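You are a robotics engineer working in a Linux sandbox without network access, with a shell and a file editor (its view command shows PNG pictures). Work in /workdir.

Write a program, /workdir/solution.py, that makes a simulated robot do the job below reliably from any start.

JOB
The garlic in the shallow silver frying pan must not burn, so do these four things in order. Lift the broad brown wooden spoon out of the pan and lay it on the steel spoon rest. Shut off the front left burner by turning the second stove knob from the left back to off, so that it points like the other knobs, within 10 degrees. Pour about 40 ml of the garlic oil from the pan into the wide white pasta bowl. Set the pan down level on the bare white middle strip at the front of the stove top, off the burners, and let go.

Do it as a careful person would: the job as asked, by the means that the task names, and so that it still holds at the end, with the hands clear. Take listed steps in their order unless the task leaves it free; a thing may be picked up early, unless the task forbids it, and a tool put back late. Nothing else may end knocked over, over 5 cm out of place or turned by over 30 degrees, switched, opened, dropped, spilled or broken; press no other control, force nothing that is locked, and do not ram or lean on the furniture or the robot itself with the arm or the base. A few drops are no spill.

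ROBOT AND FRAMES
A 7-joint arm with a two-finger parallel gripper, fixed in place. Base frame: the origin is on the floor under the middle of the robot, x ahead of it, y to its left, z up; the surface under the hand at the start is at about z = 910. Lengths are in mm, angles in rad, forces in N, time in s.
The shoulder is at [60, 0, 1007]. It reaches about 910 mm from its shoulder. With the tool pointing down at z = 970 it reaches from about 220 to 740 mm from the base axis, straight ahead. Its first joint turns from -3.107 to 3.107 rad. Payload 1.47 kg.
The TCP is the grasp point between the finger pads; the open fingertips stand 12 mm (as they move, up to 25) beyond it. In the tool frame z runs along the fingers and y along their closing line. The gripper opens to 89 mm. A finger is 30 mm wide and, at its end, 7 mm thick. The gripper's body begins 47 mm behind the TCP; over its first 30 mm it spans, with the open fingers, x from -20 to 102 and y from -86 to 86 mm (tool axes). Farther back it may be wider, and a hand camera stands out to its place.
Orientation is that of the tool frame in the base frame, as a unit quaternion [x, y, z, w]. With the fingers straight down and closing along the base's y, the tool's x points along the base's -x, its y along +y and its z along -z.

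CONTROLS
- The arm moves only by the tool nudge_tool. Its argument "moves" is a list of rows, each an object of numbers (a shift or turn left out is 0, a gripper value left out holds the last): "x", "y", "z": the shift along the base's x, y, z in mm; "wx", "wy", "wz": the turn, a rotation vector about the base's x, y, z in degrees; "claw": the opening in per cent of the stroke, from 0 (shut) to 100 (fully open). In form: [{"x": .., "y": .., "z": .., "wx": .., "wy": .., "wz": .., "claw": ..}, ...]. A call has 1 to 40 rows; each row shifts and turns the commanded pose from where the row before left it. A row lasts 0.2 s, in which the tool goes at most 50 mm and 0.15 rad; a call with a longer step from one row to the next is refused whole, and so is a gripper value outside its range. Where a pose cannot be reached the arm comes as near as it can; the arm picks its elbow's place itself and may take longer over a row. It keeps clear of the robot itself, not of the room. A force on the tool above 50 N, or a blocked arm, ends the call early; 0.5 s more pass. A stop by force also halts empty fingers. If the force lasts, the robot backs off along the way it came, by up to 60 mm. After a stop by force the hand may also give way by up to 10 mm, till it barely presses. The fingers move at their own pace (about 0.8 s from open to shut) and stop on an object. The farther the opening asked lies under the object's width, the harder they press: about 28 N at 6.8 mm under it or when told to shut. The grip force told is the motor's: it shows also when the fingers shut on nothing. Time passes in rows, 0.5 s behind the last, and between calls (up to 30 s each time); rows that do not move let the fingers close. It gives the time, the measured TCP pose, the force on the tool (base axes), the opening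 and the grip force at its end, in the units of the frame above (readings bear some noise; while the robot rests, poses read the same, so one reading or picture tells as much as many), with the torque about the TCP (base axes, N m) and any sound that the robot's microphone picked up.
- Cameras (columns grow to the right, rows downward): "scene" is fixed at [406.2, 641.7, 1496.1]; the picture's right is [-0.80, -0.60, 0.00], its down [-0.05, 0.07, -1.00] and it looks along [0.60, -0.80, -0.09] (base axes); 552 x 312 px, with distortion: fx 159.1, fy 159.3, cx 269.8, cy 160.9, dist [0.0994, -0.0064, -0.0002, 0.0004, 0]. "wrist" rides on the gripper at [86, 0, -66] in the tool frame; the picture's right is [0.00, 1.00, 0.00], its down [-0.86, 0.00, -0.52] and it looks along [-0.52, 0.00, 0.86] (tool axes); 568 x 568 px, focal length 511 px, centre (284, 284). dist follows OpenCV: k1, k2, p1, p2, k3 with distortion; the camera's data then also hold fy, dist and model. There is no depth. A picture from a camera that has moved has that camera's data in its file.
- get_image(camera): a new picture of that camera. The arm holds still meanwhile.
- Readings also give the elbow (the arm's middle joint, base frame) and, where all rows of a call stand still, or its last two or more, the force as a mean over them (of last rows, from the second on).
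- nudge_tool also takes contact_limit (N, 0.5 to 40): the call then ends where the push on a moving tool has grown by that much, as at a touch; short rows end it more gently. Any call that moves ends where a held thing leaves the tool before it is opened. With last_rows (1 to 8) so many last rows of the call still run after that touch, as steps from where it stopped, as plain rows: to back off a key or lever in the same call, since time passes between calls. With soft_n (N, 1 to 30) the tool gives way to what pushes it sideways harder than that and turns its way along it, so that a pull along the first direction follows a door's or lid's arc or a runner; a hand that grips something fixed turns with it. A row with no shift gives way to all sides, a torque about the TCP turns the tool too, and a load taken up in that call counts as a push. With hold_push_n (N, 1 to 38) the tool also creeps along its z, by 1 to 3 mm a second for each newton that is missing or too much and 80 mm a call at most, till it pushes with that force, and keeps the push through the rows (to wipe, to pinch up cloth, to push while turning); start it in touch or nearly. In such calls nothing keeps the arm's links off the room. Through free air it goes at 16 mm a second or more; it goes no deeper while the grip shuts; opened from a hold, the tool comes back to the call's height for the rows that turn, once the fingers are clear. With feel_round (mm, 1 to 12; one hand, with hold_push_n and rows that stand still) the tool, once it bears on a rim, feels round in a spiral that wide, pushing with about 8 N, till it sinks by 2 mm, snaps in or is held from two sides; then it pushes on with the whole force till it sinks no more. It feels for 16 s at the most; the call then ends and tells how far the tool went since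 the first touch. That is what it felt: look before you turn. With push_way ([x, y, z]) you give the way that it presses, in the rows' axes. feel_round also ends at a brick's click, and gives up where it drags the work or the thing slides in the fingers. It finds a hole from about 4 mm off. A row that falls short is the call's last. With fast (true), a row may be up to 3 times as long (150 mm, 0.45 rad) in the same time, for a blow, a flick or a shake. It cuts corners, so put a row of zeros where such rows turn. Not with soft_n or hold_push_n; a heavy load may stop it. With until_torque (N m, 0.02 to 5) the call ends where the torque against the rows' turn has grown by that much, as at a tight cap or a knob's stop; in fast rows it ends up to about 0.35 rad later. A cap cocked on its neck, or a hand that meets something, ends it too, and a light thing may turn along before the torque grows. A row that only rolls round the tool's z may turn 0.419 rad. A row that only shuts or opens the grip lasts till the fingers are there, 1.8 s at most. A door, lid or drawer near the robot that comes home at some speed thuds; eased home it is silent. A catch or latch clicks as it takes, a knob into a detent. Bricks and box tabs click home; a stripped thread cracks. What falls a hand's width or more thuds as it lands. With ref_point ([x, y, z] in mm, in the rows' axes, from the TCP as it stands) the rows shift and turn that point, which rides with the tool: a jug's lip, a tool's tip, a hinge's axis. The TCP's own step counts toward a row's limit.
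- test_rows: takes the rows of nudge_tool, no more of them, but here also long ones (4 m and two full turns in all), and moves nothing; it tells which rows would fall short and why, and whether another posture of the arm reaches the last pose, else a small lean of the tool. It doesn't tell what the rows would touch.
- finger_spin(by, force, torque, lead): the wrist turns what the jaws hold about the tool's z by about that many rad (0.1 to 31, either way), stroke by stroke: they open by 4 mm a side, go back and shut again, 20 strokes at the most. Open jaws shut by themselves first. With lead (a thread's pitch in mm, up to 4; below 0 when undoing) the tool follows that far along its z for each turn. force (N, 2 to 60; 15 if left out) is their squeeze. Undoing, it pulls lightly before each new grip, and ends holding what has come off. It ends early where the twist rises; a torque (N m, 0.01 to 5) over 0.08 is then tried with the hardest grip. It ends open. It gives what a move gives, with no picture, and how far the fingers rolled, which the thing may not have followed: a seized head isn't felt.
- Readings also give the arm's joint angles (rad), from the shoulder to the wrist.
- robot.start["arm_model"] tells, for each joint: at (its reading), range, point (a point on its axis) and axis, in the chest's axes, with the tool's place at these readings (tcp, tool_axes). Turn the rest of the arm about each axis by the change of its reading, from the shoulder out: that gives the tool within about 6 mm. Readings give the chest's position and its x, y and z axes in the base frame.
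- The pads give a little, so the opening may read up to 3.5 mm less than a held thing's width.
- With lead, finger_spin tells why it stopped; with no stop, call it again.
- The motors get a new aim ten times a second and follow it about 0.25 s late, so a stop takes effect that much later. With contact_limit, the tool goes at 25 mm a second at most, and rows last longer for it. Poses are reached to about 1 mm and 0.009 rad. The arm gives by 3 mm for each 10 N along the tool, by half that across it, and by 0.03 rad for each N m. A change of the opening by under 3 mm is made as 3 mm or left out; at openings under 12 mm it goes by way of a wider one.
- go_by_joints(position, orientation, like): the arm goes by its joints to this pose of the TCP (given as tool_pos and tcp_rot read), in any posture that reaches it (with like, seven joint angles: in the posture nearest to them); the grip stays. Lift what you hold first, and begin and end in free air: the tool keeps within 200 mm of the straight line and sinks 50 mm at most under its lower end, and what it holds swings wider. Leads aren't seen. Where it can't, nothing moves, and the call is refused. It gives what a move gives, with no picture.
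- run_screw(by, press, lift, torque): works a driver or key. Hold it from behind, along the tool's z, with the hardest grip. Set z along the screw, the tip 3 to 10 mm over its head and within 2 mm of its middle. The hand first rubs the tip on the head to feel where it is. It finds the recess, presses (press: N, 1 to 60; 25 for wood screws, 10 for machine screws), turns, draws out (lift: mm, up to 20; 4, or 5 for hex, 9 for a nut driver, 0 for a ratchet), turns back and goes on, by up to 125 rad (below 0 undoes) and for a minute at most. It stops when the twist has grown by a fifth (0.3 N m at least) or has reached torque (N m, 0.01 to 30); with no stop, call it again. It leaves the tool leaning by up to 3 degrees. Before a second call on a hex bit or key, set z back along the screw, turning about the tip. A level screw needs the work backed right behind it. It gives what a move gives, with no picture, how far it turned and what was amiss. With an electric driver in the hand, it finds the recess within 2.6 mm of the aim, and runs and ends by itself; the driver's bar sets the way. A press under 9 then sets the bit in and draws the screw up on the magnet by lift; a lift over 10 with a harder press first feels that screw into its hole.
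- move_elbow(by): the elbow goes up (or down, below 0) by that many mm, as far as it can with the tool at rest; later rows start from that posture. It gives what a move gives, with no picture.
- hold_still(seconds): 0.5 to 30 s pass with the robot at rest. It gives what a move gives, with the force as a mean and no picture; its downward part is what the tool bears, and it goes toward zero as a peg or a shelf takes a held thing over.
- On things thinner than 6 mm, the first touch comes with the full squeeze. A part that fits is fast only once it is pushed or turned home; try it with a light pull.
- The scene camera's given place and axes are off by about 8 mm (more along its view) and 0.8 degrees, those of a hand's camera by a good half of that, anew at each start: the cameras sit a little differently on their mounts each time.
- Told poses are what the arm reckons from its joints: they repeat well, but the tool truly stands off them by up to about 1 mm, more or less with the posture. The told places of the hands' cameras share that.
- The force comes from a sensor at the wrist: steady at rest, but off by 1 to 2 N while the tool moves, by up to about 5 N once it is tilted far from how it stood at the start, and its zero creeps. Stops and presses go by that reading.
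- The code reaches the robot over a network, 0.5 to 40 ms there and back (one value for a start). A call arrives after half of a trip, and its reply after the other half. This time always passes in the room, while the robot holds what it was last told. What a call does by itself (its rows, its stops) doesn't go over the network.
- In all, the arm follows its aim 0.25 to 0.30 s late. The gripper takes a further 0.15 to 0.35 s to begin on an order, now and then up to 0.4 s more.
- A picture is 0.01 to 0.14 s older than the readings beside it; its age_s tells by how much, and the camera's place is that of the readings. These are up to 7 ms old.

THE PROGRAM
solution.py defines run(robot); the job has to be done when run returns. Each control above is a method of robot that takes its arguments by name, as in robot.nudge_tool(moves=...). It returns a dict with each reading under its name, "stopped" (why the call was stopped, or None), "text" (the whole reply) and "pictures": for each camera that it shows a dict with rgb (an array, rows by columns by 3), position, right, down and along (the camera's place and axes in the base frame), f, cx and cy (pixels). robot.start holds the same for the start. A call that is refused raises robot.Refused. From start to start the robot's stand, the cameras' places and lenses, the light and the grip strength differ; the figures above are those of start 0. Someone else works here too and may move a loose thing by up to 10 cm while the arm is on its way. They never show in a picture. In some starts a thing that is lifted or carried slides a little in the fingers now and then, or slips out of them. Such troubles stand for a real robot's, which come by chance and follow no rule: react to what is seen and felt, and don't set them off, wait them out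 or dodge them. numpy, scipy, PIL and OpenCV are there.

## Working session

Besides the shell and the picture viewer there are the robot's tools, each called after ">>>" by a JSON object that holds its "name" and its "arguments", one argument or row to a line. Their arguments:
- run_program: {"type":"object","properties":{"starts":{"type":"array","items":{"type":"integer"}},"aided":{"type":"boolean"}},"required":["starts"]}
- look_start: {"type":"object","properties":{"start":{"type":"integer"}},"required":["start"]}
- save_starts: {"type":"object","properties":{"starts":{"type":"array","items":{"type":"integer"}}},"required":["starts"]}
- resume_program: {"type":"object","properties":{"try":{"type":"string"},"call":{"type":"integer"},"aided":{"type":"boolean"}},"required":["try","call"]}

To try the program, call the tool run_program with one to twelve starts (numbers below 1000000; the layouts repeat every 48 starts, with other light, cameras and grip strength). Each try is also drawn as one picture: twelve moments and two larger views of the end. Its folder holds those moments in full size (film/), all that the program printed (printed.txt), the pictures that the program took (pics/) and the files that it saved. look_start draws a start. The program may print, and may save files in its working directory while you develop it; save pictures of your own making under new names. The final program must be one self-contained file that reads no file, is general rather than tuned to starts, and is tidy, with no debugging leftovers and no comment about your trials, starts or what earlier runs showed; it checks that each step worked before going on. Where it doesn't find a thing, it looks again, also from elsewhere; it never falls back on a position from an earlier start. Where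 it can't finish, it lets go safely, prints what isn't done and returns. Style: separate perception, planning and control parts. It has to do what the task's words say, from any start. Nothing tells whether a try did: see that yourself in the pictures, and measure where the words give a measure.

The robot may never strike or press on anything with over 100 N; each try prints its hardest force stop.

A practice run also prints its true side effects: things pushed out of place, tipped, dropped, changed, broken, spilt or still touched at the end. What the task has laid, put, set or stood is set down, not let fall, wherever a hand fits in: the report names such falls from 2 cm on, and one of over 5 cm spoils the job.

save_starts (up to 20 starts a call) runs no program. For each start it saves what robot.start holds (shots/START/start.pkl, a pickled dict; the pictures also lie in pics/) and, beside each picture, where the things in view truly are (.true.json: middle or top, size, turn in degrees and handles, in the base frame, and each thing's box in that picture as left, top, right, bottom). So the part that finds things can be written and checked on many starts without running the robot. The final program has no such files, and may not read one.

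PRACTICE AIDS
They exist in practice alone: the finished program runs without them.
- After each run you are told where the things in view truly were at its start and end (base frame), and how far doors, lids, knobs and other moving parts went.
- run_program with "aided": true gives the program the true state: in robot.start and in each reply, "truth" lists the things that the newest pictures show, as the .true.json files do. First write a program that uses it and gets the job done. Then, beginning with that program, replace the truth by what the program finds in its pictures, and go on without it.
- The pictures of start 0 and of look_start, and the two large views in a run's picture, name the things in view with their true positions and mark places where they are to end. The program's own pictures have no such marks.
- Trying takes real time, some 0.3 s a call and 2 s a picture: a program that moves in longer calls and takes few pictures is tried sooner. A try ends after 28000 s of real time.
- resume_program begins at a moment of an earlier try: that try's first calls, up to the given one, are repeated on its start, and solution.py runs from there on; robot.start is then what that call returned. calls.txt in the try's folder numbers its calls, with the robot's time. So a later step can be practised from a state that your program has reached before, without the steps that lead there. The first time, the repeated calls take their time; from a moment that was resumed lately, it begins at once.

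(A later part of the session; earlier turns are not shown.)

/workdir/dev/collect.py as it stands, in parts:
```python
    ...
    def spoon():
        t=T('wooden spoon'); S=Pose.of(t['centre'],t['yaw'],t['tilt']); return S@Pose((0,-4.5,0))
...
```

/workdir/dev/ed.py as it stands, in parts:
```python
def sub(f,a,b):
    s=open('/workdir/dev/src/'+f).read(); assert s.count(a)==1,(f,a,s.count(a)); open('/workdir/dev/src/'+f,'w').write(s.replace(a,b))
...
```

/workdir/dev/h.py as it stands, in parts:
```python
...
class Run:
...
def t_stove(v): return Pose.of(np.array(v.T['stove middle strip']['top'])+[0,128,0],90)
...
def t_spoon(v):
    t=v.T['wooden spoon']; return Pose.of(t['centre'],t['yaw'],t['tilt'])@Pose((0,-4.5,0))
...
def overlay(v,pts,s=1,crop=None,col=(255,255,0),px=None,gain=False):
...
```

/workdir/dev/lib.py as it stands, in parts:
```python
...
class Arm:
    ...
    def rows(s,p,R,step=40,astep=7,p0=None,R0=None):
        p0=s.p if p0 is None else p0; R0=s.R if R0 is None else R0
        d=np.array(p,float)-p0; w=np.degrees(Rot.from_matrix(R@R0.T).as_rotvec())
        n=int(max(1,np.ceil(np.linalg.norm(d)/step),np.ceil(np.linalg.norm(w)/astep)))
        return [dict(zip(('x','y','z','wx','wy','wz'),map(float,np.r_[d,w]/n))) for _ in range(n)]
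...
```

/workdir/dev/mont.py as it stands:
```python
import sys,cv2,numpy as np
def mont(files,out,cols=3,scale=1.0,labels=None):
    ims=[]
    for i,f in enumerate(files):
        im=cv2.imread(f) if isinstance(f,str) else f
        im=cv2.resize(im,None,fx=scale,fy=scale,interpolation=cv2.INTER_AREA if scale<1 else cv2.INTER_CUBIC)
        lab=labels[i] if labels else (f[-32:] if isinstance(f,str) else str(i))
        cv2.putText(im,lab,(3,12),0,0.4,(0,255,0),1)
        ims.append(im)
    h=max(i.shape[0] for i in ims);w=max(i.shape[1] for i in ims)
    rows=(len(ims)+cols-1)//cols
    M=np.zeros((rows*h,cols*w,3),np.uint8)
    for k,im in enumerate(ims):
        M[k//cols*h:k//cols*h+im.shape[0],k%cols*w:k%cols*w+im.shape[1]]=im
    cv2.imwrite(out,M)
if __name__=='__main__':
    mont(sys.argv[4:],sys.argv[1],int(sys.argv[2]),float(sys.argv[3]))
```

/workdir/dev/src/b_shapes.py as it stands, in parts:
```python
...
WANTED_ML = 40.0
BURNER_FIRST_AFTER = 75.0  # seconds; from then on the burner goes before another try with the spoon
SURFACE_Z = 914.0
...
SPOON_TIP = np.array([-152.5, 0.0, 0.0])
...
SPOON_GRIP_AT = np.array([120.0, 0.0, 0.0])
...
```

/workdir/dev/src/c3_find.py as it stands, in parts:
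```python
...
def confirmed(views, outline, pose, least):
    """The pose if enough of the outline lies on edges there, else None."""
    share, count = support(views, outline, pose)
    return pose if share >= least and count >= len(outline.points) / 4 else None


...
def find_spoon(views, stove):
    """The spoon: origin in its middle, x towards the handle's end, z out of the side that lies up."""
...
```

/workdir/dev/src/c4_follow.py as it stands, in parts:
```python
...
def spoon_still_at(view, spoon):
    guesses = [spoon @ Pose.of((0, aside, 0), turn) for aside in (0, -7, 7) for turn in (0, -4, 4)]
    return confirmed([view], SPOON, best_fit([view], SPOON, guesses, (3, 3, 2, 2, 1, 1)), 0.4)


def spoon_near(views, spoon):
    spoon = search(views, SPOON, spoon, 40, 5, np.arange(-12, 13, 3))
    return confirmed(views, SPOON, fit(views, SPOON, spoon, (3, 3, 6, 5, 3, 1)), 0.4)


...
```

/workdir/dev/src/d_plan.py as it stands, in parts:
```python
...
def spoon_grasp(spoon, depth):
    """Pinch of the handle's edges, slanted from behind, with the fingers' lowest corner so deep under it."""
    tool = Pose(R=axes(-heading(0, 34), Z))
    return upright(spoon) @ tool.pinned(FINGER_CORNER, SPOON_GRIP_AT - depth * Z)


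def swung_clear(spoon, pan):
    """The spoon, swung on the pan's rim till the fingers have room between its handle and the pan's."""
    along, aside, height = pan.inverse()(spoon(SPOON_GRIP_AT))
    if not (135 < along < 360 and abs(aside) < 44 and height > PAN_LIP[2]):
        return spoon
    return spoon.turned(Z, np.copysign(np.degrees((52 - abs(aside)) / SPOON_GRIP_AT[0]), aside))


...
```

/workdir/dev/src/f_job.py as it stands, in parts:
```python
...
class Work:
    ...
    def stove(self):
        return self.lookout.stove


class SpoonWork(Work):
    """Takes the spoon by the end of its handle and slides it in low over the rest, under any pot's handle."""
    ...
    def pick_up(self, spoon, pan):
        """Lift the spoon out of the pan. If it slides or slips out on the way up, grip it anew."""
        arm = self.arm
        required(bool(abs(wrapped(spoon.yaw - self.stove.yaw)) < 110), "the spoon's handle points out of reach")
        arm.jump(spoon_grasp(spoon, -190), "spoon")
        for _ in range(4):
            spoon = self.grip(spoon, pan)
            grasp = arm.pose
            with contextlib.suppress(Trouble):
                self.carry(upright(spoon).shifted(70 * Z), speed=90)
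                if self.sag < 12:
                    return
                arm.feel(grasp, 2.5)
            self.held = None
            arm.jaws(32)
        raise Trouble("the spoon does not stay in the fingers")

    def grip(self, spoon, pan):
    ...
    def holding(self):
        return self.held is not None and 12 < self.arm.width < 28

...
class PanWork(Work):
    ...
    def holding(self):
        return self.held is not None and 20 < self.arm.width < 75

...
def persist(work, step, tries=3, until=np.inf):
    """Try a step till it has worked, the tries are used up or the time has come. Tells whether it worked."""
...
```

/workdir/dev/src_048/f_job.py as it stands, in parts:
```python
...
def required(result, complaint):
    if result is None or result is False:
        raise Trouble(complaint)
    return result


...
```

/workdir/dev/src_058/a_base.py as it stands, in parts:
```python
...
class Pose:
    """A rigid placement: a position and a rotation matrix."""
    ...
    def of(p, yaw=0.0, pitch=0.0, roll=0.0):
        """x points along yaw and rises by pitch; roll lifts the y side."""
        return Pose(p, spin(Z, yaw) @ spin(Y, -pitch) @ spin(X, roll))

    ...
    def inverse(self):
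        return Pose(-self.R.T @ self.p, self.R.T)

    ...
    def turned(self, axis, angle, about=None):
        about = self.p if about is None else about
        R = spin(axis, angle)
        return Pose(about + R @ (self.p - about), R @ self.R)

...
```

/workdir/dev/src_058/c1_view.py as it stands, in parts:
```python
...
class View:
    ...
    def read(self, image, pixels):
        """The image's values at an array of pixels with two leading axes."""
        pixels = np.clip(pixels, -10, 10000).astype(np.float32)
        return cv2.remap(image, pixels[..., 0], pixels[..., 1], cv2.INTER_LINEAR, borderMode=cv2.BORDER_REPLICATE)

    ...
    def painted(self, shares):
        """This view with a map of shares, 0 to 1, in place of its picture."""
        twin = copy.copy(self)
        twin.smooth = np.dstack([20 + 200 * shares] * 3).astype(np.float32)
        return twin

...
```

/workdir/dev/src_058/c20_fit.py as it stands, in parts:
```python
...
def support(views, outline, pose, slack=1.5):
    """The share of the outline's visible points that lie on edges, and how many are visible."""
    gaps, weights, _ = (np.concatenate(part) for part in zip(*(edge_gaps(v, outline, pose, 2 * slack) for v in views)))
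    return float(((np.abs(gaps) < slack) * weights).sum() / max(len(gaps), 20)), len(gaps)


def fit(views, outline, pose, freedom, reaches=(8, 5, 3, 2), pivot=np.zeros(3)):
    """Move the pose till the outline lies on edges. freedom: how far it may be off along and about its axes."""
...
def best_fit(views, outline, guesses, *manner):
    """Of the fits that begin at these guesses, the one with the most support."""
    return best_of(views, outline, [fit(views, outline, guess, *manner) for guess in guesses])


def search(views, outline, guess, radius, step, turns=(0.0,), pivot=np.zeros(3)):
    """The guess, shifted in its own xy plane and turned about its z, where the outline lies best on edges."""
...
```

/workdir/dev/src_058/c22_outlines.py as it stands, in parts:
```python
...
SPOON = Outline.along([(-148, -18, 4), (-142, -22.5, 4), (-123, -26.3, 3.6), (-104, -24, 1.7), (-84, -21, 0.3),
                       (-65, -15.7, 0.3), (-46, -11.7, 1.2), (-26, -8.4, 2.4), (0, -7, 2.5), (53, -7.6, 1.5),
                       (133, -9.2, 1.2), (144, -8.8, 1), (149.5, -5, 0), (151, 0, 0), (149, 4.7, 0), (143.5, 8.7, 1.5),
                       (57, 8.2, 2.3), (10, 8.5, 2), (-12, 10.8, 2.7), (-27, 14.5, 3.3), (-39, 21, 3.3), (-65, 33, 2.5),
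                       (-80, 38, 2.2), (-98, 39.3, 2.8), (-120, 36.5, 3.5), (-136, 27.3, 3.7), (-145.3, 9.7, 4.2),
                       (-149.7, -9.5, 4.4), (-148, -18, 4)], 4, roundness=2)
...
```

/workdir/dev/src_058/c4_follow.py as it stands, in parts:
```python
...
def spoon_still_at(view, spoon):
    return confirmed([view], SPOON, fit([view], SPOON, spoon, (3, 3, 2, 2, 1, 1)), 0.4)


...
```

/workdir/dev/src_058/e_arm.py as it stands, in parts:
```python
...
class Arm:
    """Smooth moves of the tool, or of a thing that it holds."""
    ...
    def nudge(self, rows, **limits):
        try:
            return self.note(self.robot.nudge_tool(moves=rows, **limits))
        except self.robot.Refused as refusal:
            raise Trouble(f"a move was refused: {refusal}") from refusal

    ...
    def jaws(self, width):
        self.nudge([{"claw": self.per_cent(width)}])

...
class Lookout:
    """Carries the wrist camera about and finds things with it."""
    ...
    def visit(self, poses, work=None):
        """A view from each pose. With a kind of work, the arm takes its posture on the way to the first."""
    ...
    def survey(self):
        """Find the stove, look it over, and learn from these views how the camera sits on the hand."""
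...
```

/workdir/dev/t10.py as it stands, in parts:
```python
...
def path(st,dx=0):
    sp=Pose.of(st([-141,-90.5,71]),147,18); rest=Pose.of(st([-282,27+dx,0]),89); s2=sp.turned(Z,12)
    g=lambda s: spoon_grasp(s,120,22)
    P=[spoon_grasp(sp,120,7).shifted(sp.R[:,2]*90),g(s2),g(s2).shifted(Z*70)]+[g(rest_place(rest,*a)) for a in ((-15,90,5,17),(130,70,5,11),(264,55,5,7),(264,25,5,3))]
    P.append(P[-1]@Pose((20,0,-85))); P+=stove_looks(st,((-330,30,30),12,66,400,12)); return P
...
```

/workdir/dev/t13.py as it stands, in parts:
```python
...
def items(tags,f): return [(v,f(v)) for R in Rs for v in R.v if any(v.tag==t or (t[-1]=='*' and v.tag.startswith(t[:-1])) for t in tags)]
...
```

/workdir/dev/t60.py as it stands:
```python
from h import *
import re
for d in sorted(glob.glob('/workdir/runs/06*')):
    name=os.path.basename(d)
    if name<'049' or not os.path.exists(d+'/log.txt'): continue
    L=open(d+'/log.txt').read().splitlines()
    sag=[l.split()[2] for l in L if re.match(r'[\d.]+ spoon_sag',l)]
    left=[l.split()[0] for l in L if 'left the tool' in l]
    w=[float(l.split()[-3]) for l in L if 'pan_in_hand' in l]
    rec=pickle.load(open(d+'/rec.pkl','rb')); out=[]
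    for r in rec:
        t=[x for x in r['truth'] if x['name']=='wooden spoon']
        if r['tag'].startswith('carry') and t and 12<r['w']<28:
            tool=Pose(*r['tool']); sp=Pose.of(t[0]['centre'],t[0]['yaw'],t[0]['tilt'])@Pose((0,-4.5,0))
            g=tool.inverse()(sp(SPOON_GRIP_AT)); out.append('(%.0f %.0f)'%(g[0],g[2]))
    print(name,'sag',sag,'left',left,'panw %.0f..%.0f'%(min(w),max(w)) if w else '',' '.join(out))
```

View /tmp/a.png

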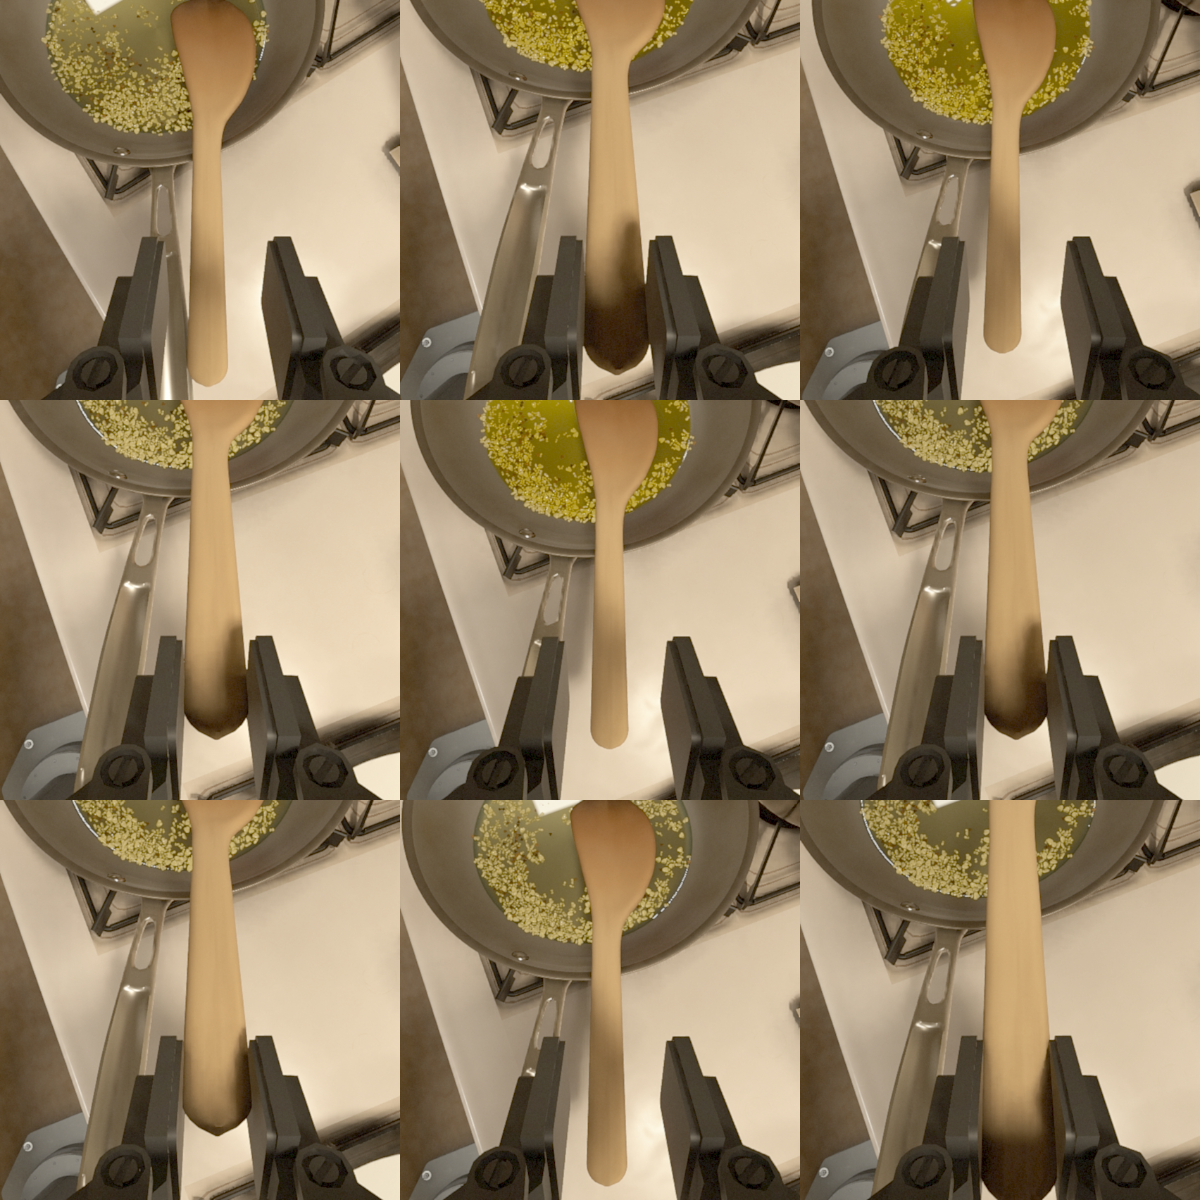

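```bash
cd /workdir/dev; cat > t63.py <<'E'
from h import *
def cands(view,spoon):
    out={}
    out['old']=spoon_still_at(view,spoon)
    t=time.time(); out['near']=spoon_near([view],spoon); dt=time.time()-t
    s=search([view],SPOON,spoon,40,5,np.arange(-12,13,3))
    for name,fr in (('A',(8,3,8,3,3,1)),('B',(15,5,15,5,5,2))):
        out[name]=fit([view],SPOON,s,fr,(12,8,5,3,2,2))
    g=[spoon@Pose.of((al,a,0),tu) for al in (-24,-12,0,12) for a in (-7,0,7) for tu in (0,)]
    t=time.time(); out['C']=best_fit([view],SPOON,g,(8,5,8,3,3,3),(14,9,6,4,3,2)); 
    return out,dt,time.time()-t
for d in sorted(glob.glob('/workdir/runs/061*'))+sorted(glob.glob('/workdir/runs/060_start113')):
    R=Run(os.path.basename(d)); prior=None
    G=[v for v in R.v if v.tag.startswith('grip')]
    for k,v in enumerate(G):
        if k==0 and len(G)==1 and d[-1] not in '23': continue
        # prior from the tool pose
        prior=v.tool@spoon_grasp(Pose.of((0,0,0),0,0),-83).inverse()
        T=t_spoon(v); out,dt,dt2=cands(v,prior)
        s=' '.join('%s %s'%(n,'None' if p is None else '%s %.2f'%(T.inverse()(p(SPOON_GRIP_AT))-SPOON_GRIP_AT,support([v],SPOON,p)[0])) for n,p in out.items())
        print(d[-3:],k,'prior',T.inverse()(prior(SPOON_GRIP_AT))-SPOON_GRIP_AT,s,'%.2f %.2f'%(dt,dt2))
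E
python3 t63.py
```

```text
120 0 prior [ 0.2 -0.9 -1.7] old [ 0.2 -0.6 -1. ] 0.76 near [ 0.1 -0.7  1. ] 0.77 A [ 0.1 -0.7  1.2] 0.77 B [ 0.1 -0.8  1.7] 0.78 C [ 0.1 -0.7  1.2] 0.77 0.08 0.08
120 1 prior [ 9.3 -5.6  3.9] old [ 8.4 -1.4  3.5] 0.64 near [-8.2 -1.3  0.9] 0.76 A [-0.1 -1.4  2.1] 0.78 B [ 0.  -1.4  1.7] 0.78 C [-0.1 -1.4  1.9] 0.78 0.07 0.08
120 2 prior [-4.4 -0.8  0.2] old [-3.6 -0.6  0.3] 0.70 near [ 5.6 -0.5  1.2] 0.74 A [ 5.  -0.5  1.8] 0.73 B [ 3.2 -0.5  2. ] 0.76 C [ 1.1 -0.6  1.8] 0.77 0.07 0.09
121 0 prior [ 1.2  1.6 -1.2] old [ 1.   0.7 -0.6] 0.76 near [0.9 0.6 0.9] 0.77 A [0.9 0.6 0.9] 0.73 B [0.8 0.6 1.7] 0.75 C [0.9 0.6 0.9] 0.77 0.06 0.09
121 1 prior [17.6  4.4  6.1] old [17.9  0.7  5.9] 0.59 near [0.7 0.6 4.2] 0.73 A [0.6 0.6 4.2] 0.73 B [0.7 0.6 4. ] 0.73 C [8.1 0.7 3.8] 0.75 0.06 0.08
121 2 prior [19.4  1.5  5.3] old [19.   1.6  5.4] 0.61 near [0.8 1.4 3.4] 0.77 A [0.7 1.4 3.6] 0.73 B [0.7 1.4 2.9] 0.76 C [1.5 1.4 2.9] 0.78 0.06 0.08
121 3 prior [19.3  0.4  5.5] old [18.5  0.6  5.6] 0.62 near [0.5 0.4 3.8] 0.74 A [0.4 0.4 3.9] 0.75 B [0.4 0.5 3.4] 0.73 C [0.4 0.5 2.9] 0.76 0.06 0.08
121 4 prior [ 2.2  1.9 -0.6] old [1.8 0.8 0.1] 0.68 near [1.7 0.7 1.7] 0.75 A [1.7 0.7 2.2] 0.73 B [1.7 0.7 2.5] 0.73 C [-6.9  0.7  0.7] 0.74 0.06 0.08
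122 0 prior [ 1.3 -1.2 -3. ] old [ 1.4  0.6 -2.5] 0.79 near [1.2 0.5 0.1] 0.76 A [1.1 0.5 0.8] 0.75 B [1.  0.5 1.6] 0.75 C [1.1 0.5 0.5] 0.76 0.06 0.08
123 0 prior [ 0.2  1.4 -1.7] old [ 0.7 -0.4 -1.1] 0.76 near [ 0.6 -0.5  1.2] 0.76 A [ 0.6 -0.4  1.3] 0.76 B [ 0.5 -0.5  2. ] 0.76 C [ 0.5 -0.5  1.3] 0.76 0.06 0.08
125 0 prior [ 0.2 -1.6 -1.8] old [ 0.3 -0.7 -1.3] 0.75 near [ 0.2 -0.8 -0.2] 0.77 A [ 0.2 -0.8 -0. ] 0.74 B [ 0.2 -0.8  0.3] 0.75 C [ 0.2 -0.8  0.1] 0.76 0.06 0.08
125 1 prior [-3.4  0.7 -0.8] old [-0.7 -0.6 -0.5] 0.72 near [ 0.7 -0.6  0.1] 0.77 A [-0.1 -0.6  0.1] 0.76 B [-0.1 -0.6  0.6] 0.76 C [-0.2 -0.6  0.4] 0.77 0.07 0.08
130 0 prior [-0.5 -1.8 -1.9] old [ 0.  -0.1 -1.3] 0.74 near [-0.  -0.1  0. ] 0.76 A [-0.  -0.1  0.2] 0.77 B [-0.  -0.1  0.5] 0.76 C [-0.  -0.1 -0.1] 0.78 0.06 0.08
130 1 prior [6.6 0.5 3.6] old [6.1 0.  3.4] 0.68 near [-0.1 -0.1  3.2] 0.78 A [-0.1 -0.1  3.3] 0.78 B [-0.1 -0.1  3.1] 0.79 C [-0.2 -0.1  3.5] 0.79 0.06 0.08
113 0 prior [-1.3 -2.8 -0.7] old [-2.2 -1.4 -0.1] 0.78 near [-4.6 -1.4  1.5] 0.77 A [-4.2 -1.4  1.6] 0.76 B [-1.5 -1.5  2.9] 0.76 C [-1.  -1.4  1.8] 0.76 0.06 0.08
113 1 prior [-2.1 -0.5 -1.5] old [-1.9 -0.8 -1.1] 0.76 near [ 1.3 -0.9  0.1] 0.73 A [ 1.2 -0.8  0.4] 0.74 B [ 1.2 -0.9  0.7] 0.73 C [ 7.7 -0.8  0.7] 0.77 0.06 0.08
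```

```bash
cd /workdir/dev; cat > t64.py <<'E'
from h import *
rng=np.random.default_rng(0)
def mA(view,spoon):
    s=search([view],SPOON,spoon,40,5,np.arange(-12,13,3))
    return fit([view],SPOON,s,(8,3,8,3,3,1),(12,8,5,3,2,2))
def mP(view,spoon):
    w=[view.painted(view.wood)]
    g=[spoon@Pose((al,a,0)) for al in (-24,-12,0,12) for a in (-8,0,8)]
    s=best_fit(w,SPOON,g,(12,8,5,3,3,4),(24,14,8,5,3))
    return fit([view],SPOON,s,(2,2,2,3,1,1),(3,2,2))
def mQ(view,spoon):
    w=[view.painted(view.wood)]
    s=fit(w,SPOON,spoon,(15,10,5,3,3,6),(40,30,24,14,8,5,3))
    return fit([view],SPOON,s,(2,2,2,3,1,1),(3,2,2))
def mN(view,spoon): return spoon_near([view],spoon) or spoon
E={}
for d in sorted(glob.glob('/workdir/runs/061*'))+sorted(glob.glob('/workdir/runs/060*'))+sorted(glob.glob('/workdir/runs/058*')):
    R=Run(os.path.basename(d))
    for k,v in enumerate([v for v in R.v if v.tag.startswith('grip') or v.tag.startswith('pick_up<lay')]):
        T=t_spoon(v)
        for rep in range(3):
            al=rng.uniform(-12,25)
            prior=T@Pose.of((al,rng.normal()*4,al*0.12),rng.normal()*2,al*0.14)
            for n,m in dict(A=mA,P=mP,Q=mQ,N=mN).items():
                p=m(v,prior); E.setdefault(n,[]).append(np.r_[T.inverse()(p(SPOON_GRIP_AT))-SPOON_GRIP_AT,support([v],SPOON,p)[0]*100])
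for n,e in E.items():
    e=np.array(e); print(n,len(e),'mean',e.mean(0),'sd',e.std(0),'min',e.min(0),'max',e.max(0))
E
python3 t64.py
```

```text
A 105 mean [-0.3 -0.1  3.  75.1] sd [3.4 0.7 2.1 3. ] min [-13.8  -1.7  -1.2  62.2] max [ 8.6  1.6  9.3 80.2]
P 105 mean [-0.1  0.2 -5.1 67.1] sd [3.7 0.7 3.  5.3] min [-12.   -1.4 -11.2  56.6] max [10.8  2.4  3.  80. ]
Q 105 mean [ 1.5  0.1 -4.7 66.4] sd [2.  3.  3.6 6.7] min [ -1.3 -21.5 -12.   33.4] max [19.4 21.2  6.7 79.8]
N 105 mean [-1.1 -0.1  2.7 74. ] sd [4.5 0.7 2.2 3.8] min [-15.7  -1.8  -1.4  60.1] max [11.2  1.6  9.1 79.1]
```

```bash
cd /workdir/dev; cat > t64.py <<'E'
from h import *
rng=np.random.default_rng(0)
def mA(V,spoon):
    s=search(V,SPOON,spoon,40,5,np.arange(-12,13,3))
    return fit(V,SPOON,s,(8,3,8,3,3,1),(12,8,5,3,2,2))
def mB(V,spoon):
    s=search(V,SPOON,spoon,40,5,np.arange(-12,13,3))
    return best_fit(V,SPOON,[s@Pose((al,0,0)) for al in range(-16,17,8)],(6,3,8,5,3,1),(12,8,5,3,2,2))
def mC(V,spoon):
    s=search(V,SPOON,spoon,40,5,np.arange(-12,13,3))
    s=fit(V,SPOON,s,(3,3,8,5,3,1),(16,12,8,5,3))
    return best_fit(V,SPOON,[s@Pose((al,0,0)) for al in range(-18,19,6)],(4,2,3,3,1,1))
def mN(V,spoon): return spoon_near(V,spoon) or spoon
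E={}
for d in sorted(glob.glob('/workdir/runs/061*'))+sorted(glob.glob('/workdir/runs/060*'))+sorted(glob.glob('/workdir/runs/058*')):
    R=Run(os.path.basename(d))
    v=[v for v in R.v if v.tag.startswith('grip') or v.tag.startswith('pick_up<lay')][0]
    i=R.v.index(v); T=t_spoon(v); ref=find_spoon(R.v[i-5:i],t_stove(v))
    for j in (1,2):
        V=[R.v[i-j],v]
        for rep in range(2):
            al=rng.uniform(-12,25)
            prior=T@Pose.of((al,rng.normal()*4,al*0.12),rng.normal()*2,al*0.14)
            for n,m in dict(A=mA,B=mB,C=mC,N=mN).items():
                t=time.time(); p=m(V,prior); E.setdefault(n+str(j),[]).append(np.r_[ref.inverse()(p(SPOON_GRIP_AT))-SPOON_GRIP_AT,support(V,SPOON,p)[0]*100,(time.time()-t)*10])
for n,e in E.items():
    e=np.array(e); print(n,len(e),'mean',e.mean(0),'sd',e.std(0),'min',e.min(0),'max',e.max(0))
E
python3 t64.py
```

```text
A1 50 mean [-0.2  0.2  1.3 77.1  1. ] sd [1.7 0.6 1.1 1.9 0.2] min [-6.4 -0.8 -1.2 72.1  0.7] max [ 6.8  1.6  3.7 80.7  1.3]
B1 50 mean [-1.1  0.2  1.3 77.9  1.3] sd [2.9 0.6 1.1 1.4 0.1] min [-11.3  -0.8  -1.   75.1   1.1] max [ 1.9  1.6  4.  80.9  1.5]
C1 50 mean [-0.1  0.2  1.2 78.3  1.3] sd [2.1 0.6 1.1 1.4 0.1] min [-9.5 -0.8 -0.9 74.9  1.2] max [ 4.3  1.6  3.8 81.   1.5]
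N1 50 mean [-0.4  0.2  1.4 75.8  0.8] sd [3.5 0.6 1.2 4.  0. ] min [-8.6 -0.9 -0.7 63.1  0.7] max [10.9  1.7  4.  81.1  0.9]
A2 50 mean [ 0.5  0.   2.3 77.7  0.9] sd [1.  0.6 3.1 4.5 0.1] min [-2.2 -1.2 -6.  57.7  0.7] max [ 4.4  1.3 10.8 82.8  1.1]
B2 50 mean [-1.1  0.   2.2 78.8  1.2] sd [2.9 0.6 3.2 3.9 0.1] min [-13.9  -1.3  -7.1  64.1   1.1] max [ 1.6  1.4  8.6 83.2  1.4]
C2 50 mean [-0.6  0.   2.  79.   1.3] sd [2.  0.6 3.3 3.7 0.1] min [-5.8 -1.2 -6.6 65.8  1.2] max [ 1.5  1.4  8.  84.7  1.5]
N2 50 mean [-0.9 -0.   2.4 76.9  0.8] sd [3.  0.6 3.  4.8 0. ] min [-8.6 -1.3 -5.4 59.1  0.7] max [ 4.9  1.2  9.2 83.4  0.9]
```

```bash
cd /workdir/dev; python3 - <<'E'
from ed import *
sub('c4_follow.py','''    guesses = [spoon @ Pose.of((0, aside, 0), turn) for aside in (0, -7, 7) for turn in (0, -4, 4)]
    return confirmed([view], SPOON, best_fit([view], SPOON, guesses, (3, 3, 2, 2, 1, 1)), 0.4)
''','''    return confirmed([view], SPOON, fit([view], SPOON, spoon, (3, 3, 2, 2, 1, 1)), 0.4)
''')
sub('c4_follow.py','''fit(views, SPOON, spoon, (3, 3, 6, 5, 3, 1)), 0.4)''','''fit(views, SPOON, spoon, (8, 3, 8, 5, 3, 1), (12, 8, 5, 3, 2, 2)), 0.4)''')
sub('d_plan.py','''def swung_clear(''','''def spoon_looks(spoon):
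    """Tool poses that show the spoon from straight over its handle and from either side."""
    over = spoon_grasp(spoon, -150)
    return [spoon_grasp(spoon, -83)] + [over.turned(spoon.R[:, 0], side, spoon.p) for side in (-18, 18)]


def swung_clear(''')
sub('f_job.py','''            self.held = None
            arm.jaws(32)
        raise''','''            self.held = None
            arm.jaws(32)
            spoon = required(spoon_near(self.lookout.visit(spoon_looks(spoon)), spoon), "the spoon has fallen aside")
        raise''')
sub('b_shapes.py','BURNER_FIRST_AFTER = 75.0','BURNER_FIRST_AFTER = 100.0')
E
diff src_058/c4_follow.py src/c4_follow.py | head -30
cat > tail_slip.py <<'E'
def run(robot):
    arm=Arm(robot); lookout=Lookout(robot,arm); lookout.survey()
    spoon=SpoonWork(arm,lookout)
    key=int(round((lookout.stove.p[0]-281)/50)),int(round((-307-lookout.stove.p[1])/50))
    share,claw,times={(0,0):(0.5,34,1),(0,2):(0.7,30,2),(1,0):(1.0,34,1),(2,1):(0.3,30,2),(1,1):(1.0,30,2)}[key]
    state=dict(n=0); nudge=arm.nudge
    def dropping(rows,**k):
        if spoon.holding() and state['n']<times and not k and sum(r.get('z',0) for r in rows)>60:
            state['n']+=1
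            nudge(rows[:int(len(rows)*share)]); nudge([{'claw':claw}]); nudge([{'claw':0}])
            print('dropped at',share,arm.pose.p.round(),arm.time); return 'the held thing left the tool'
        return nudge(rows,**k)
    arm.nudge=dropping
    persist(spoon,spoon.lay_on_rest); print(arm.time)
E
python3 build.py slip log
```

```text
9c9
<     return confirmed(views, SPOON, fit(views, SPOON, spoon, (3, 3, 6, 5, 3, 1)), 0.4)
---
>     return confirmed(views, SPOON, fit(views, SPOON, spoon, (8, 3, 8, 5, 3, 1), (12, 8, 5, 3, 2, 2)), 0.4)
1493 lines
```

>>> {"name": "run_program", "arguments": {
  "starts": [111,121,113,114,115],
  "aided": true
}}

```text
start 111: the program ran to its end; ended at 68 s after 52 calls; force stops 0; side effects: none; picture: runs/062_start111/film.png
truly, at the start (base frame, mm): wooden spoon middle [369.0, -452.0, 985.0], turned 147.0 degrees; spoon rest middle [252.0, -711.0, 930.0], turned -91.0 degrees; front left burner knob middle [485.0, -303.0, 838.0], turned to 90.0 degrees (shut 0.0, open 165.0); frying pan middle [408.0, -429.0, 978.0], turned 152.0 degrees; pasta bowl middle [62.0, -469.0, 956.0], turned 180.0 degrees; stove middle strip top [281.0, -435.0, 914.0], turned 180.0 degrees; burner grate middle [62.0, -473.0, 922.0], turned 180.0 degrees; back right burner knob middle [-19.0, -303.0, 838.0], turned to 0.0 degrees (shut 0.0, open 165.0); front right burner knob middle [81.0, -303.0, 838.0], turned to 0.0 degrees (shut 0.0, open 165.0); stock pot lid middle [62.0, -699.0, 1094.0], turned -90.0 degrees
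truly, at the end (base frame, mm): wooden spoon middle [239.0, -703.0, 944.0], turned 94.0 degrees; spoon rest middle [252.0, -711.0, 930.0], turned -91.0 degrees; front left burner knob middle [485.0, -303.0, 838.0], turned to 90.0 degrees (shut 0.0, open 165.0); frying pan middle [408.0, -429.0, 978.0], turned 152.0 degrees; pasta bowl middle [62.0, -469.0, 956.0], turned 180.0 degrees; stove middle strip top [281.0, -435.0, 914.0], turned 180.0 degrees; stock pot lid middle [62.0, -699.0, 1094.0], turned -90.0 degrees; burner grate middle [62.0, -473.0, 922.0], turned 180.0 degrees; stock pot middle [62.0, -699.0, 1003.0], turned -90.0 degrees; burner grate middle [62.0, -696.0, 922.0], turned 0.0 degrees; burner grate middle [500.0, -473.0, 922.0], turned 180.0 degrees; saucepan middle [424.0, -684.0, 993.0], turned 154.0 degrees; oven knob middle [283.0, -303.0, 838.0], turned to 0.0 degrees (shut 0.0, open 265.0); cast iron griddle middle [552.0, -700.0, 1027.0], turned 30.0 degrees; front right burner knob middle [81.0, -303.0, 838.0], turned to 0.0 degrees (shut 0.0, open 165.0)
truly, parts that move: front left burner knob turns from 0 (shut) to 165 (open) degrees: 90 at the start, 90 to 90 on the way, 90 at the end; back right burner knob turns from 0 (shut) to 165 (open) degrees: 0 at the start, 0 to 0 on the way, 0 at the end; front right burner knob turns from 0 (shut) to 165 (open) degrees: 0 at the start, 0 to 0 on the way, 0 at the end; oven knob turns from 0 (shut) to 265 (open) degrees: 0 at the start, 0 to 0 on the way, 0 at the end; back left burner knob turns from 0 (shut) to 165 (open) degrees: 0 at the start, 0 to 0 on the way, 0 at the end
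dropped at 0.5 [ 254. -406. 1064.] 35.1
Done: the spoon lies on its rest
67.5

start 121: the program ran to its end; ended at 85 s after 67 calls; force stops 0; side effects: none; picture: runs/062_start121/film.png
truly, at the start (base frame, mm): wooden spoon middle [369.0, -552.0, 985.0], turned 147.0 degrees; spoon rest middle [252.0, -811.0, 930.0], turned -91.0 degrees; front left burner knob middle [485.0, -403.0, 838.0], turned to 90.0 degrees (shut 0.0, open 165.0); frying pan middle [408.0, -529.0, 978.0], turned 152.0 degrees; pasta bowl middle [62.0, -569.0, 956.0], turned 180.0 degrees; stove middle strip top [281.0, -535.0, 914.0], turned 180.0 degrees; oven knob middle [283.0, -403.0, 838.0], turned to 0.0 degrees (shut 0.0, open 265.0); front right burner knob middle [81.0, -403.0, 838.0], turned to 0.0 degrees (shut 0.0, open 165.0); burner grate middle [62.0, -573.0, 922.0], turned 180.0 degrees
truly, at the end (base frame, mm): wooden spoon middle [238.0, -802.0, 944.0], turned 94.0 degrees; spoon rest middle [252.0, -811.0, 930.0], turned -91.0 degrees; front left burner knob middle [485.0, -403.0, 838.0], turned to 90.0 degrees (shut 0.0, open 165.0); frying pan middle [408.0, -529.0, 978.0], turned 152.0 degrees; pasta bowl middle [62.0, -569.0, 956.0], turned 180.0 degrees; stove middle strip top [281.0, -535.0, 914.0], turned 180.0 degrees; stock pot lid middle [62.0, -799.0, 1094.0], turned -90.0 degrees; burner grate middle [62.0, -573.0, 922.0], turned 180.0 degrees; stock pot middle [62.0, -799.0, 1003.0], turned -90.0 degrees; burner grate middle [62.0, -796.0, 922.0], turned 0.0 degrees; burner grate middle [500.0, -573.0, 922.0], turned 180.0 degrees; saucepan middle [424.0, -784.0, 993.0], turned 154.0 degrees; oven knob middle [283.0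, -403.0, 838.0], turned to 0.0 degrees (shut 0.0, open 265.0); cast iron griddle middle [552.0, -800.0, 1027.0], turned 30.0 degrees; front right burner knob middle [81.0, -403.0, 838.0], turned to 0.0 degrees (shut 0.0, open 165.0)
truly, parts that move: front left burner knob turns from 0 (shut) to 165 (open) degrees: 90 at the start, 90 to 90 on the way, 90 at the end; oven knob turns from 0 (shut) to 265 (open) degrees: 0 at the start, 0 to 0 on the way, 0 at the end; front right burner knob turns from 0 (shut) to 165 (open) degrees: 0 at the start, 0 to 0 on the way, 0 at the end; hood light knob turns from 0 (shut) to 90 (open) degrees: 90 at the start, 90 to 90 on the way, 90 at the end; back left burner knob turns from 0 (shut) to 165 (open) degrees: 0 at the start, 0 to 0 on the way, 0 at the end; back right burner knob turns from 0 (shut) to 165 (open) degrees: 0 at the start, 0 to 0 on the way, 0 at the end
dropped at 0.7 [ 254. -507. 1079.] 36.0
dropped at 0.7 [ 259. -507. 1075.] 53.4
Done: the spoon lies on its rest
84.9

start 113: the program ran to its end; ended at 69 s after 52 calls; force stops 0; side effects: none; picture: runs/062_start113/film.png
truly, at the start (base frame, mm): wooden spoon middle [419.0, -452.0, 985.0], turned 147.0 degrees; spoon rest middle [302.0, -711.0, 930.0], turned -91.0 degrees; front left burner knob middle [535.0, -303.0, 838.0], turned to 90.0 degrees (shut 0.0, open 165.0); frying pan middle [458.0, -429.0, 978.0], turned 152.0 degrees; pasta bowl middle [112.0, -469.0, 956.0], turned 180.0 degrees; stove middle strip top [331.0, -435.0, 914.0], turned 180.0 degrees; hood light knob middle [100.0, -421.0, 1655.0], turned to 90.0 degrees (shut 0.0, open 90.0); burner grate middle [112.0, -472.0, 922.0], turned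 180.0 degrees; stock pot lid middle [112.0, -699.0, 1094.0], turned -90.0 degrees
truly, at the end (base frame, mm): wooden spoon middle [290.0, -701.0, 944.0], turned 94.0 degrees; spoon rest middle [302.0, -711.0, 930.0], turned -91.0 degrees; front left burner knob middle [535.0, -303.0, 838.0], turned to 90.0 degrees (shut 0.0, open 165.0); frying pan middle [458.0, -429.0, 978.0], turned 152.0 degrees; pasta bowl middle [112.0, -469.0, 956.0], turned 180.0 degrees; stove middle strip top [331.0, -435.0, 914.0], turned 180.0 degrees; stock pot lid middle [112.0, -699.0, 1094.0], turned -90.0 degrees; burner grate middle [112.0, -472.0, 922.0], turned 180.0 degrees; stock pot middle [112.0, -699.0, 1003.0], turned -90.0 degrees; burner grate middle [112.0, -696.0, 922.0], turned 0.0 degrees; burner grate middle [550.0, -473.0, 922.0], turned -180.0 degrees; oven knob middle [333.0, -303.0, 838.0], turned to 0.0 degrees (shut 0.0, open 265.0); saucepan middle [475.0, -684.0, 993.0], turned 155.0 degrees; cast iron griddle middle [602.0, -699.0, 1027.0], turned 30.0 degrees; front right burner knob middle [131.0, -303.0, 838.0], turned to 0.0 degrees (shut 0.0, open 165.0)
truly, parts that move: front left burner knob turns from 0 (shut) to 165 (open) degrees: 90 at the start, 90 to 90 on the way, 90 at the end; hood light knob turns from 0 (shut) to 90 (open) degrees: 90 at the start, 90 to 90 on the way, 90 at the end; oven knob turns from 0 (shut) to 265 (open) degrees: 0 at the start, 0 to 0 on the way, 0 at the end; back left burner knob turns from 0 (shut) to 165 (open) degrees: 0 at the start, 0 to 0 on the way, 0 at the end; front right burner knob turns from 0 (shut) to 165 (open) degrees: 0 at the start, 0 to 0 on the way, 0 at the end
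dropped at 1.0 [ 306. -406. 1099.] 36.3
Done: the spoon lies on its rest
68.9

start 114: the program ran to its end; ended at 84 s after 67 calls; force stops 0; side effects: none; picture: runs/062_start114/film.png
truly, at the start (base frame, mm): wooden spoon middle [469.0, -502.0, 985.0], turned 147.0 degrees; spoon rest middle [352.0, -761.0, 930.0], turned -91.0 degrees; front left burner knob middle [585.0, -353.0, 838.0], turned to 90.0 degrees (shut 0.0, open 165.0); frying pan middle [508.0, -479.0, 978.0], turned 152.0 degrees; pasta bowl middle [162.0, -519.0, 956.0], turned 180.0 degrees; stove middle strip top [381.0, -485.0, 914.0], turned 180.0 degrees
truly, at the end (base frame, mm): wooden spoon middle [339.0, -752.0, 944.0], turned 95.0 degrees; spoon rest middle [352.0, -761.0, 930.0], turned -91.0 degrees; front left burner knob middle [585.0, -353.0, 838.0], turned to 90.0 degrees (shut 0.0, open 165.0); frying pan middle [508.0, -479.0, 978.0], turned 152.0 degrees; pasta bowl middle [162.0, -519.0, 956.0], turned 180.0 degrees; stove middle strip top [381.0, -485.0, 914.0], turned 180.0 degrees; stock pot lid middle [162.0, -749.0, 1094.0], turned -90.0 degrees; burner grate middle [162.0, -523.0, 922.0], turned 180.0 degrees; stock pot middle [162.0, -749.0, 1003.0], turned -90.0 degrees; burner grate middle [162.0, -746.0, 922.0], turned 0.0 degrees; burner grate middle [600.0, -523.0, 922.0], turned 180.0 degrees; oven knob middle [383.0, -353.0, 838.0], turned to 0.0 degrees (shut 0.0, open 265.0); saucepan middle [524.0, -734.0, 993.0], turned 154.0 degrees; cast iron griddle middle [652.0, -750.0, 1027.0], turned 30.0 degrees; front right burner knob middle [181.0, -353.0, 838.0], turned to 0.0 degrees (shut 0.0, open 165.0)
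truly, parts that move: front left burner knob turns from 0 (shut) to 165 (open) degrees: 90 at the start, 90 to 90 on the way, 90 at the end; hood light knob turns from 0 (shut) to 90 (open) degrees: 90 at the start, 90 to 90 on the way, 90 at the end; oven knob turns from 0 (shut) to 265 (open) degrees: 0 at the start, 0 to 0 on the way, 0 at the end; back left burner knob turns from 0 (shut) to 165 (open) degrees: 0 at the start, 0 to 0 on the way, 0 at the end; front right burner knob turns from 0 (shut) to 165 (open) degrees: 0 at the start, 0 to 0 on the way, 0 at the end
dropped at 0.3 [ 354. -456. 1049.] 35.0
dropped at 0.3 [ 353. -456. 1049.] 51.9
Done: the spoon lies on its rest
84.1

start 115: the program ran to its end; ended at 88 s after 67 calls; force stops 0; side effects: none; picture: runs/062_start115/film.png
truly, at the start (base frame, mm): wooden spoon middle [419.0, -502.0, 985.0], turned 147.0 degrees; spoon rest middle [302.0, -761.0, 930.0], turned -91.0 degrees; front left burner knob middle [535.0, -353.0, 838.0], turned to 90.0 degrees (shut 0.0, open 165.0); frying pan middle [458.0, -479.0, 978.0], turned 152.0 degrees; pasta bowl middle [112.0, -519.0, 956.0], turned 180.0 degrees; stove middle strip top [331.0, -485.0, 914.0], turned 180.0 degrees
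truly, at the end (base frame, mm): wooden spoon middle [291.0, -752.0, 944.0], turned 94.0 degrees; spoon rest middle [302.0, -761.0, 930.0], turned -91.0 degrees; front left burner knob middle [535.0, -353.0, 838.0], turned to 90.0 degrees (shut 0.0, open 165.0); frying pan middle [458.0, -479.0, 978.0], turned 152.0 degrees; pasta bowl middle [112.0, -519.0, 956.0], turned 180.0 degrees; stove middle strip top [331.0, -485.0, 914.0], turned 180.0 degrees; stock pot lid middle [112.0, -749.0, 1094.0], turned -90.0 degrees; burner grate middle [112.0, -523.0, 922.0], turned 180.0 degrees; stock pot middle [112.0, -749.0, 1003.0], turned -90.0 degrees; burner grate middle [112.0, -746.0, 922.0], turned 0.0 degrees; burner grate middle [550.0, -523.0, 922.0], turned 180.0 degrees; oven knob middle [333.0, -353.0, 838.0], turned to 0.0 degrees (shut 0.0, open 265.0); saucepan middle [474.0, -734.0, 993.0], turned 154.0 degrees; cast iron griddle middle [602.0, -750.0, 1027.0], turned 30.0 degrees; front right burner knob middle [131.0, -353.0, 838.0], turned to 0.0 degrees (shut 0.0, open 165.0)
truly, parts that move: front left burner knob turns from 0 (shut) to 165 (open) degrees: 90 at the start, 90 to 90 on the way, 90 at the end; oven knob turns from 0 (shut) to 265 (open) degrees: 0 at the start, 0 to 0 on the way, 0 at the end; back left burner knob turns from 0 (shut) to 165 (open) degrees: 0 at the start, 0 to 0 on the way, 0 at the end; front right burner knob turns from 0 (shut) to 165 (open) degrees: 0 at the start, 0 to 0 on the way, 0 at the end; back right burner knob turns from 0 (shut) to 165 (open) degrees: 0 at the start, 0 to 0 on the way, 0 at the end
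dropped at 1.0 [ 304. -456. 1099.] 36.8
dropped at 1.0 [ 302. -456. 1098.] 54.6
Done: the spoon lies on its rest
88.2
```

```bash
cd /workdir/dev; cat > t65.py <<'E'
from h import *
for d in sorted(glob.glob('/workdir/runs/'+sys.argv[1]+'*')):
    R=Run(os.path.basename(d)); print(d[-12:])
    for l in open(d+'/log.txt').read().splitlines():
        w=l.split()
        if len(w)>3 and w[2] in('spoon_near','spoon_still_at'):
            v=R.v[int(w[1][1:])]; T=t_spoon(v); a=l.split('[')[1].split(']'); p=Pose.of([float(x) for x in a[0].split()],*[float(x) for x in a[1].split()[:2]])
            print('  ',w[0],w[2],w[4],T.inverse()(p(SPOON_GRIP_AT))-SPOON_GRIP_AT, T.p,'%.0f %.0f'%(T.yaw,T.pitch))
        elif 'STOP' in l or 'REFUSED' in l: print('  ',l[:110])
E
python3 t65.py 062;  sed -i "s#runs/06\*#runs/'+sys.argv[1]+'*#" t60.py; python3 t60.py 062
```

```text
062_start111
   23.3 spoon_still_at 0.78/0.40 [ 0.2  0.9 -0.5] [ 371.5 -448.2  985. ] 147 18
   41.6 spoon_near 0.79/0.40 [0.1 2.  0.1] [ 371.5 -447.8  985. ] 160 17
   43.4 spoon_still_at 0.77/0.40 [0.3 2.  0.7] [ 371.5 -447.8  985. ] 160 17
   60.9 STOP stopped in row 5: the force on the tool changed by as much as was aske [-1.2 -0.9  2.2]
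   67.5 spoon_near 0.81/0.40 [-2.   0.   0.6] [ 243.5 -702.7  944. ] 94 3
062_start113
   24.2 spoon_still_at 0.75/0.40 [-0.9 -1.4 -0.8] [ 421.5 -448.2  985. ] 147 18
   42.8 spoon_near 0.79/0.40 [-0.5 -1.1 -0.5] [ 420.5 -442.7  985. ] 161 18
   44.6 spoon_still_at 0.76/0.40 [-0.4 -0.3 -0.3] [ 420.5 -442.7  985. ] 161 18
   62.3 STOP stopped in row 5: the force on the tool changed by as much as was aske [-0.5 -0.1  0.8]
   68.9 spoon_near 0.80/0.40 [ 0.3 -1.6  0.2] [ 294.5 -700.7  944. ] 94 3
062_start114
   23.9 spoon_still_at 0.82/0.40 [ 0.6  0.3 -1. ] [ 471.5 -498.2  985. ] 147 18
   41.7 spoon_near 0.81/0.40 [ 0.7 -0.8  0.9] [ 470.5 -497.7  985. ] 161 17
   43.4 spoon_still_at 0.80/0.40 [ 0.6 -0.7  1.5] [ 470.5 -497.7  985. ] 161 17
   58.4 spoon_near 0.79/0.40 [0.8 0.9 1.4] [ 471.5 -496.7  984. ] 161 17
   60.2 spoon_still_at 0.78/0.40 [0.7 0.6 1.8] [ 471.5 -496.7  984. ] 161 17
   78.2 STOP stopped in row 9: the force on the tool changed by as much as was aske [ 0.  -0.8  0.6]
   84.1 spoon_near 0.79/0.40 [0.3 0.7 1.3] [ 343.5 -751.6  944. ] 95 3
062_start115
   24.4 spoon_still_at 0.76/0.40 [-0.2  0.  -0.7] [ 421.5 -498.2  985. ] 147 18
   43.4 spoon_near 0.78/0.40 [-0.5 -0.5 -1.2] [ 419.5 -496.7  985. ] 161 18
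   45.1 spoon_still_at 0.75/0.40 [-0.3 -0.6 -0.7] [ 419.5 -496.7  985. ] 161 18
   61.1 spoon_near 0.78/0.40 [-0.   0.   0.7] [ 421.4 -492.7  985. ] 162 17
   62.9 spoon_still_at 0.78/0.40 [0.1 0.1 1. ] [ 421.4 -492.7  985. ] 162 17
   81.3 STOP stopped in row 12: the force on the tool changed by as much as was ask [-0.1 -0.5  1.5]
   88.2 spoon_near 0.79/0.40 [-0.4  0.4  1.9] [ 295.5 -751.7  944. ] 94 3
062_start121
   24.4 spoon_still_at 0.78/0.40 [ 0.6  0.6 -0.9] [ 371.5 -548.2  985. ] 147 18
   42.5 spoon_near 0.78/0.40 [ 1.5 -0.7 -1.3] [ 377.5 -548.7  983. ] 161 17
   44.3 spoon_still_at 0.77/0.40 [ 1.2 -0.7 -1.1] [ 377.5 -548.7  983. ] 161 17
   59.9 spoon_near 0.76/0.40 [0.4 1.3 0.5] [ 375.4 -544.7  983. ] 162 17
   61.7 spoon_still_at 0.73/0.40 [0.5 1.1 0.7] [ 375.4 -544.7  983. ] 162 17
   79.1 STOP stopped in row 5: the force on the tool changed by as much as was aske [-0.3 -0.1  1.5]
   84.9 spoon_near 0.79/0.40 [-1.9  1.5  1.4] [ 242.5 -801.7  944. ] 94 3
062_start111 sag ['0.0', '0.0', '0.0', '0.0'] left []  (2 14) (3 13) (2 13) (2 13)
062_start113 sag ['0.0', '0.1', '0.0', '0.0'] left []  (3 12) (4 12) (3 12) (3 12)
062_start114 sag ['0.0', '19.9', '0.8', '1.8'] left []  (2 15) (3 14) (3 13) (4 13)
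062_start115 sag ['0.0', '11.0', '30.2', '30.7'] left []  (4 13) (3 13) (5 12) (6 12)
062_start121 sag ['0.0', '0.9', '0.0', '0.0'] left []  (2 14) (3 14) (2 13) (3 13)
```

```bash
cd /workdir/dev; cat > t66.py <<'E'
from h import *
ims=[]
for n in ('062_start114','062_start115','051_start109'):
    R=Run(n); L=open(R.dir+'/log.txt').read().splitlines()
    for i,l in enumerate(L):
        w=l.split()
        if len(w)>3 and w[2]=='spoon_sag':
            v=R.v[int(w[1][1:])]; T=t_spoon(v); a=l.split('[')[1].split(']'); p=Pose.of([float(x) for x in a[0].split()],*[float(x) for x in a[1].split()[:2]])
            exp=v.tool@spoon_grasp(Pose(),22).inverse()
            print(n,w[0],w[4],'true pitch %.0f est %.1f nominal %.1f'%(T.pitch,p.pitch,exp.pitch),'tip z true %.0f est %.0f nominal %.0f'%(T(SPOON_TIP)[2],p(SPOON_TIP)[2],exp(SPOON_TIP)[2]),L[i+1].split()[2])
            if n[:3]=='062' and float(L[i+1].split()[2])>10: ims.append(overlay(v,[p(SPOON.points)],gain=True))
cv2.imwrite('/tmp/a.png',cv2.resize(np.hstack(ims),None,fx=.6,fy=.6,interpolation=cv2.INTER_AREA))
E
python3 t66.py
```

```text
062_start114 67.3 0.87/0.55 true pitch 17 est 22.1 nominal 17.9 tip z true 1009 est 990 nominal 1008 0.0
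062_start114 70.7 0.71/0.55 true pitch 19 est 26.1 nominal 17.0 tip z true 993 est 967 nominal 1004 19.9
062_start114 73.9 0.88/0.55 true pitch 9 est 11.1 nominal 6.8 tip z true 980 est 971 nominal 991 0.8
062_start114 75.8 0.84/0.55 true pitch 6 est 7.7 nominal 3.2 tip z true 953 est 946 nominal 966 1.8
062_start115 69.8 0.93/0.55 true pitch 18 est 21.1 nominal 17.9 tip z true 1007 est 996 nominal 1008 0.0
062_start115 73.3 0.83/0.55 true pitch 21 est 23.2 nominal 17.3 tip z true 985 est 976 nominal 1003 11.0
062_start115 76.6 0.81/0.55 true pitch 15 est 18.0 nominal 7.3 tip z true 945 est 932 nominal 979 30.2
062_start115 78.3 0.79/0.55 true pitch 11 est 14.0 nominal 3.2 tip z true 941 est 927 nominal 975 30.7
051_start109 70.5 0.86/0.55 true pitch 18 est 22.5 nominal 18.0 tip z true 1009 est 992 nominal 1009 0.0
051_start109 73.9 0.85/0.55 true pitch 20 est 21.6 nominal 16.5 tip z true 992 est 984 nominal 1006 4.6
051_start109 77.0 0.81/0.55 true pitch 14 est 16.5 nominal 7.2 tip z true 945 est 933 nominal 973 22.2
051_start109 78.7 0.81/0.55 true pitch 11 est 8.9 nominal 3.2 tip z true 935 est 941 nominal 966 7.1
```

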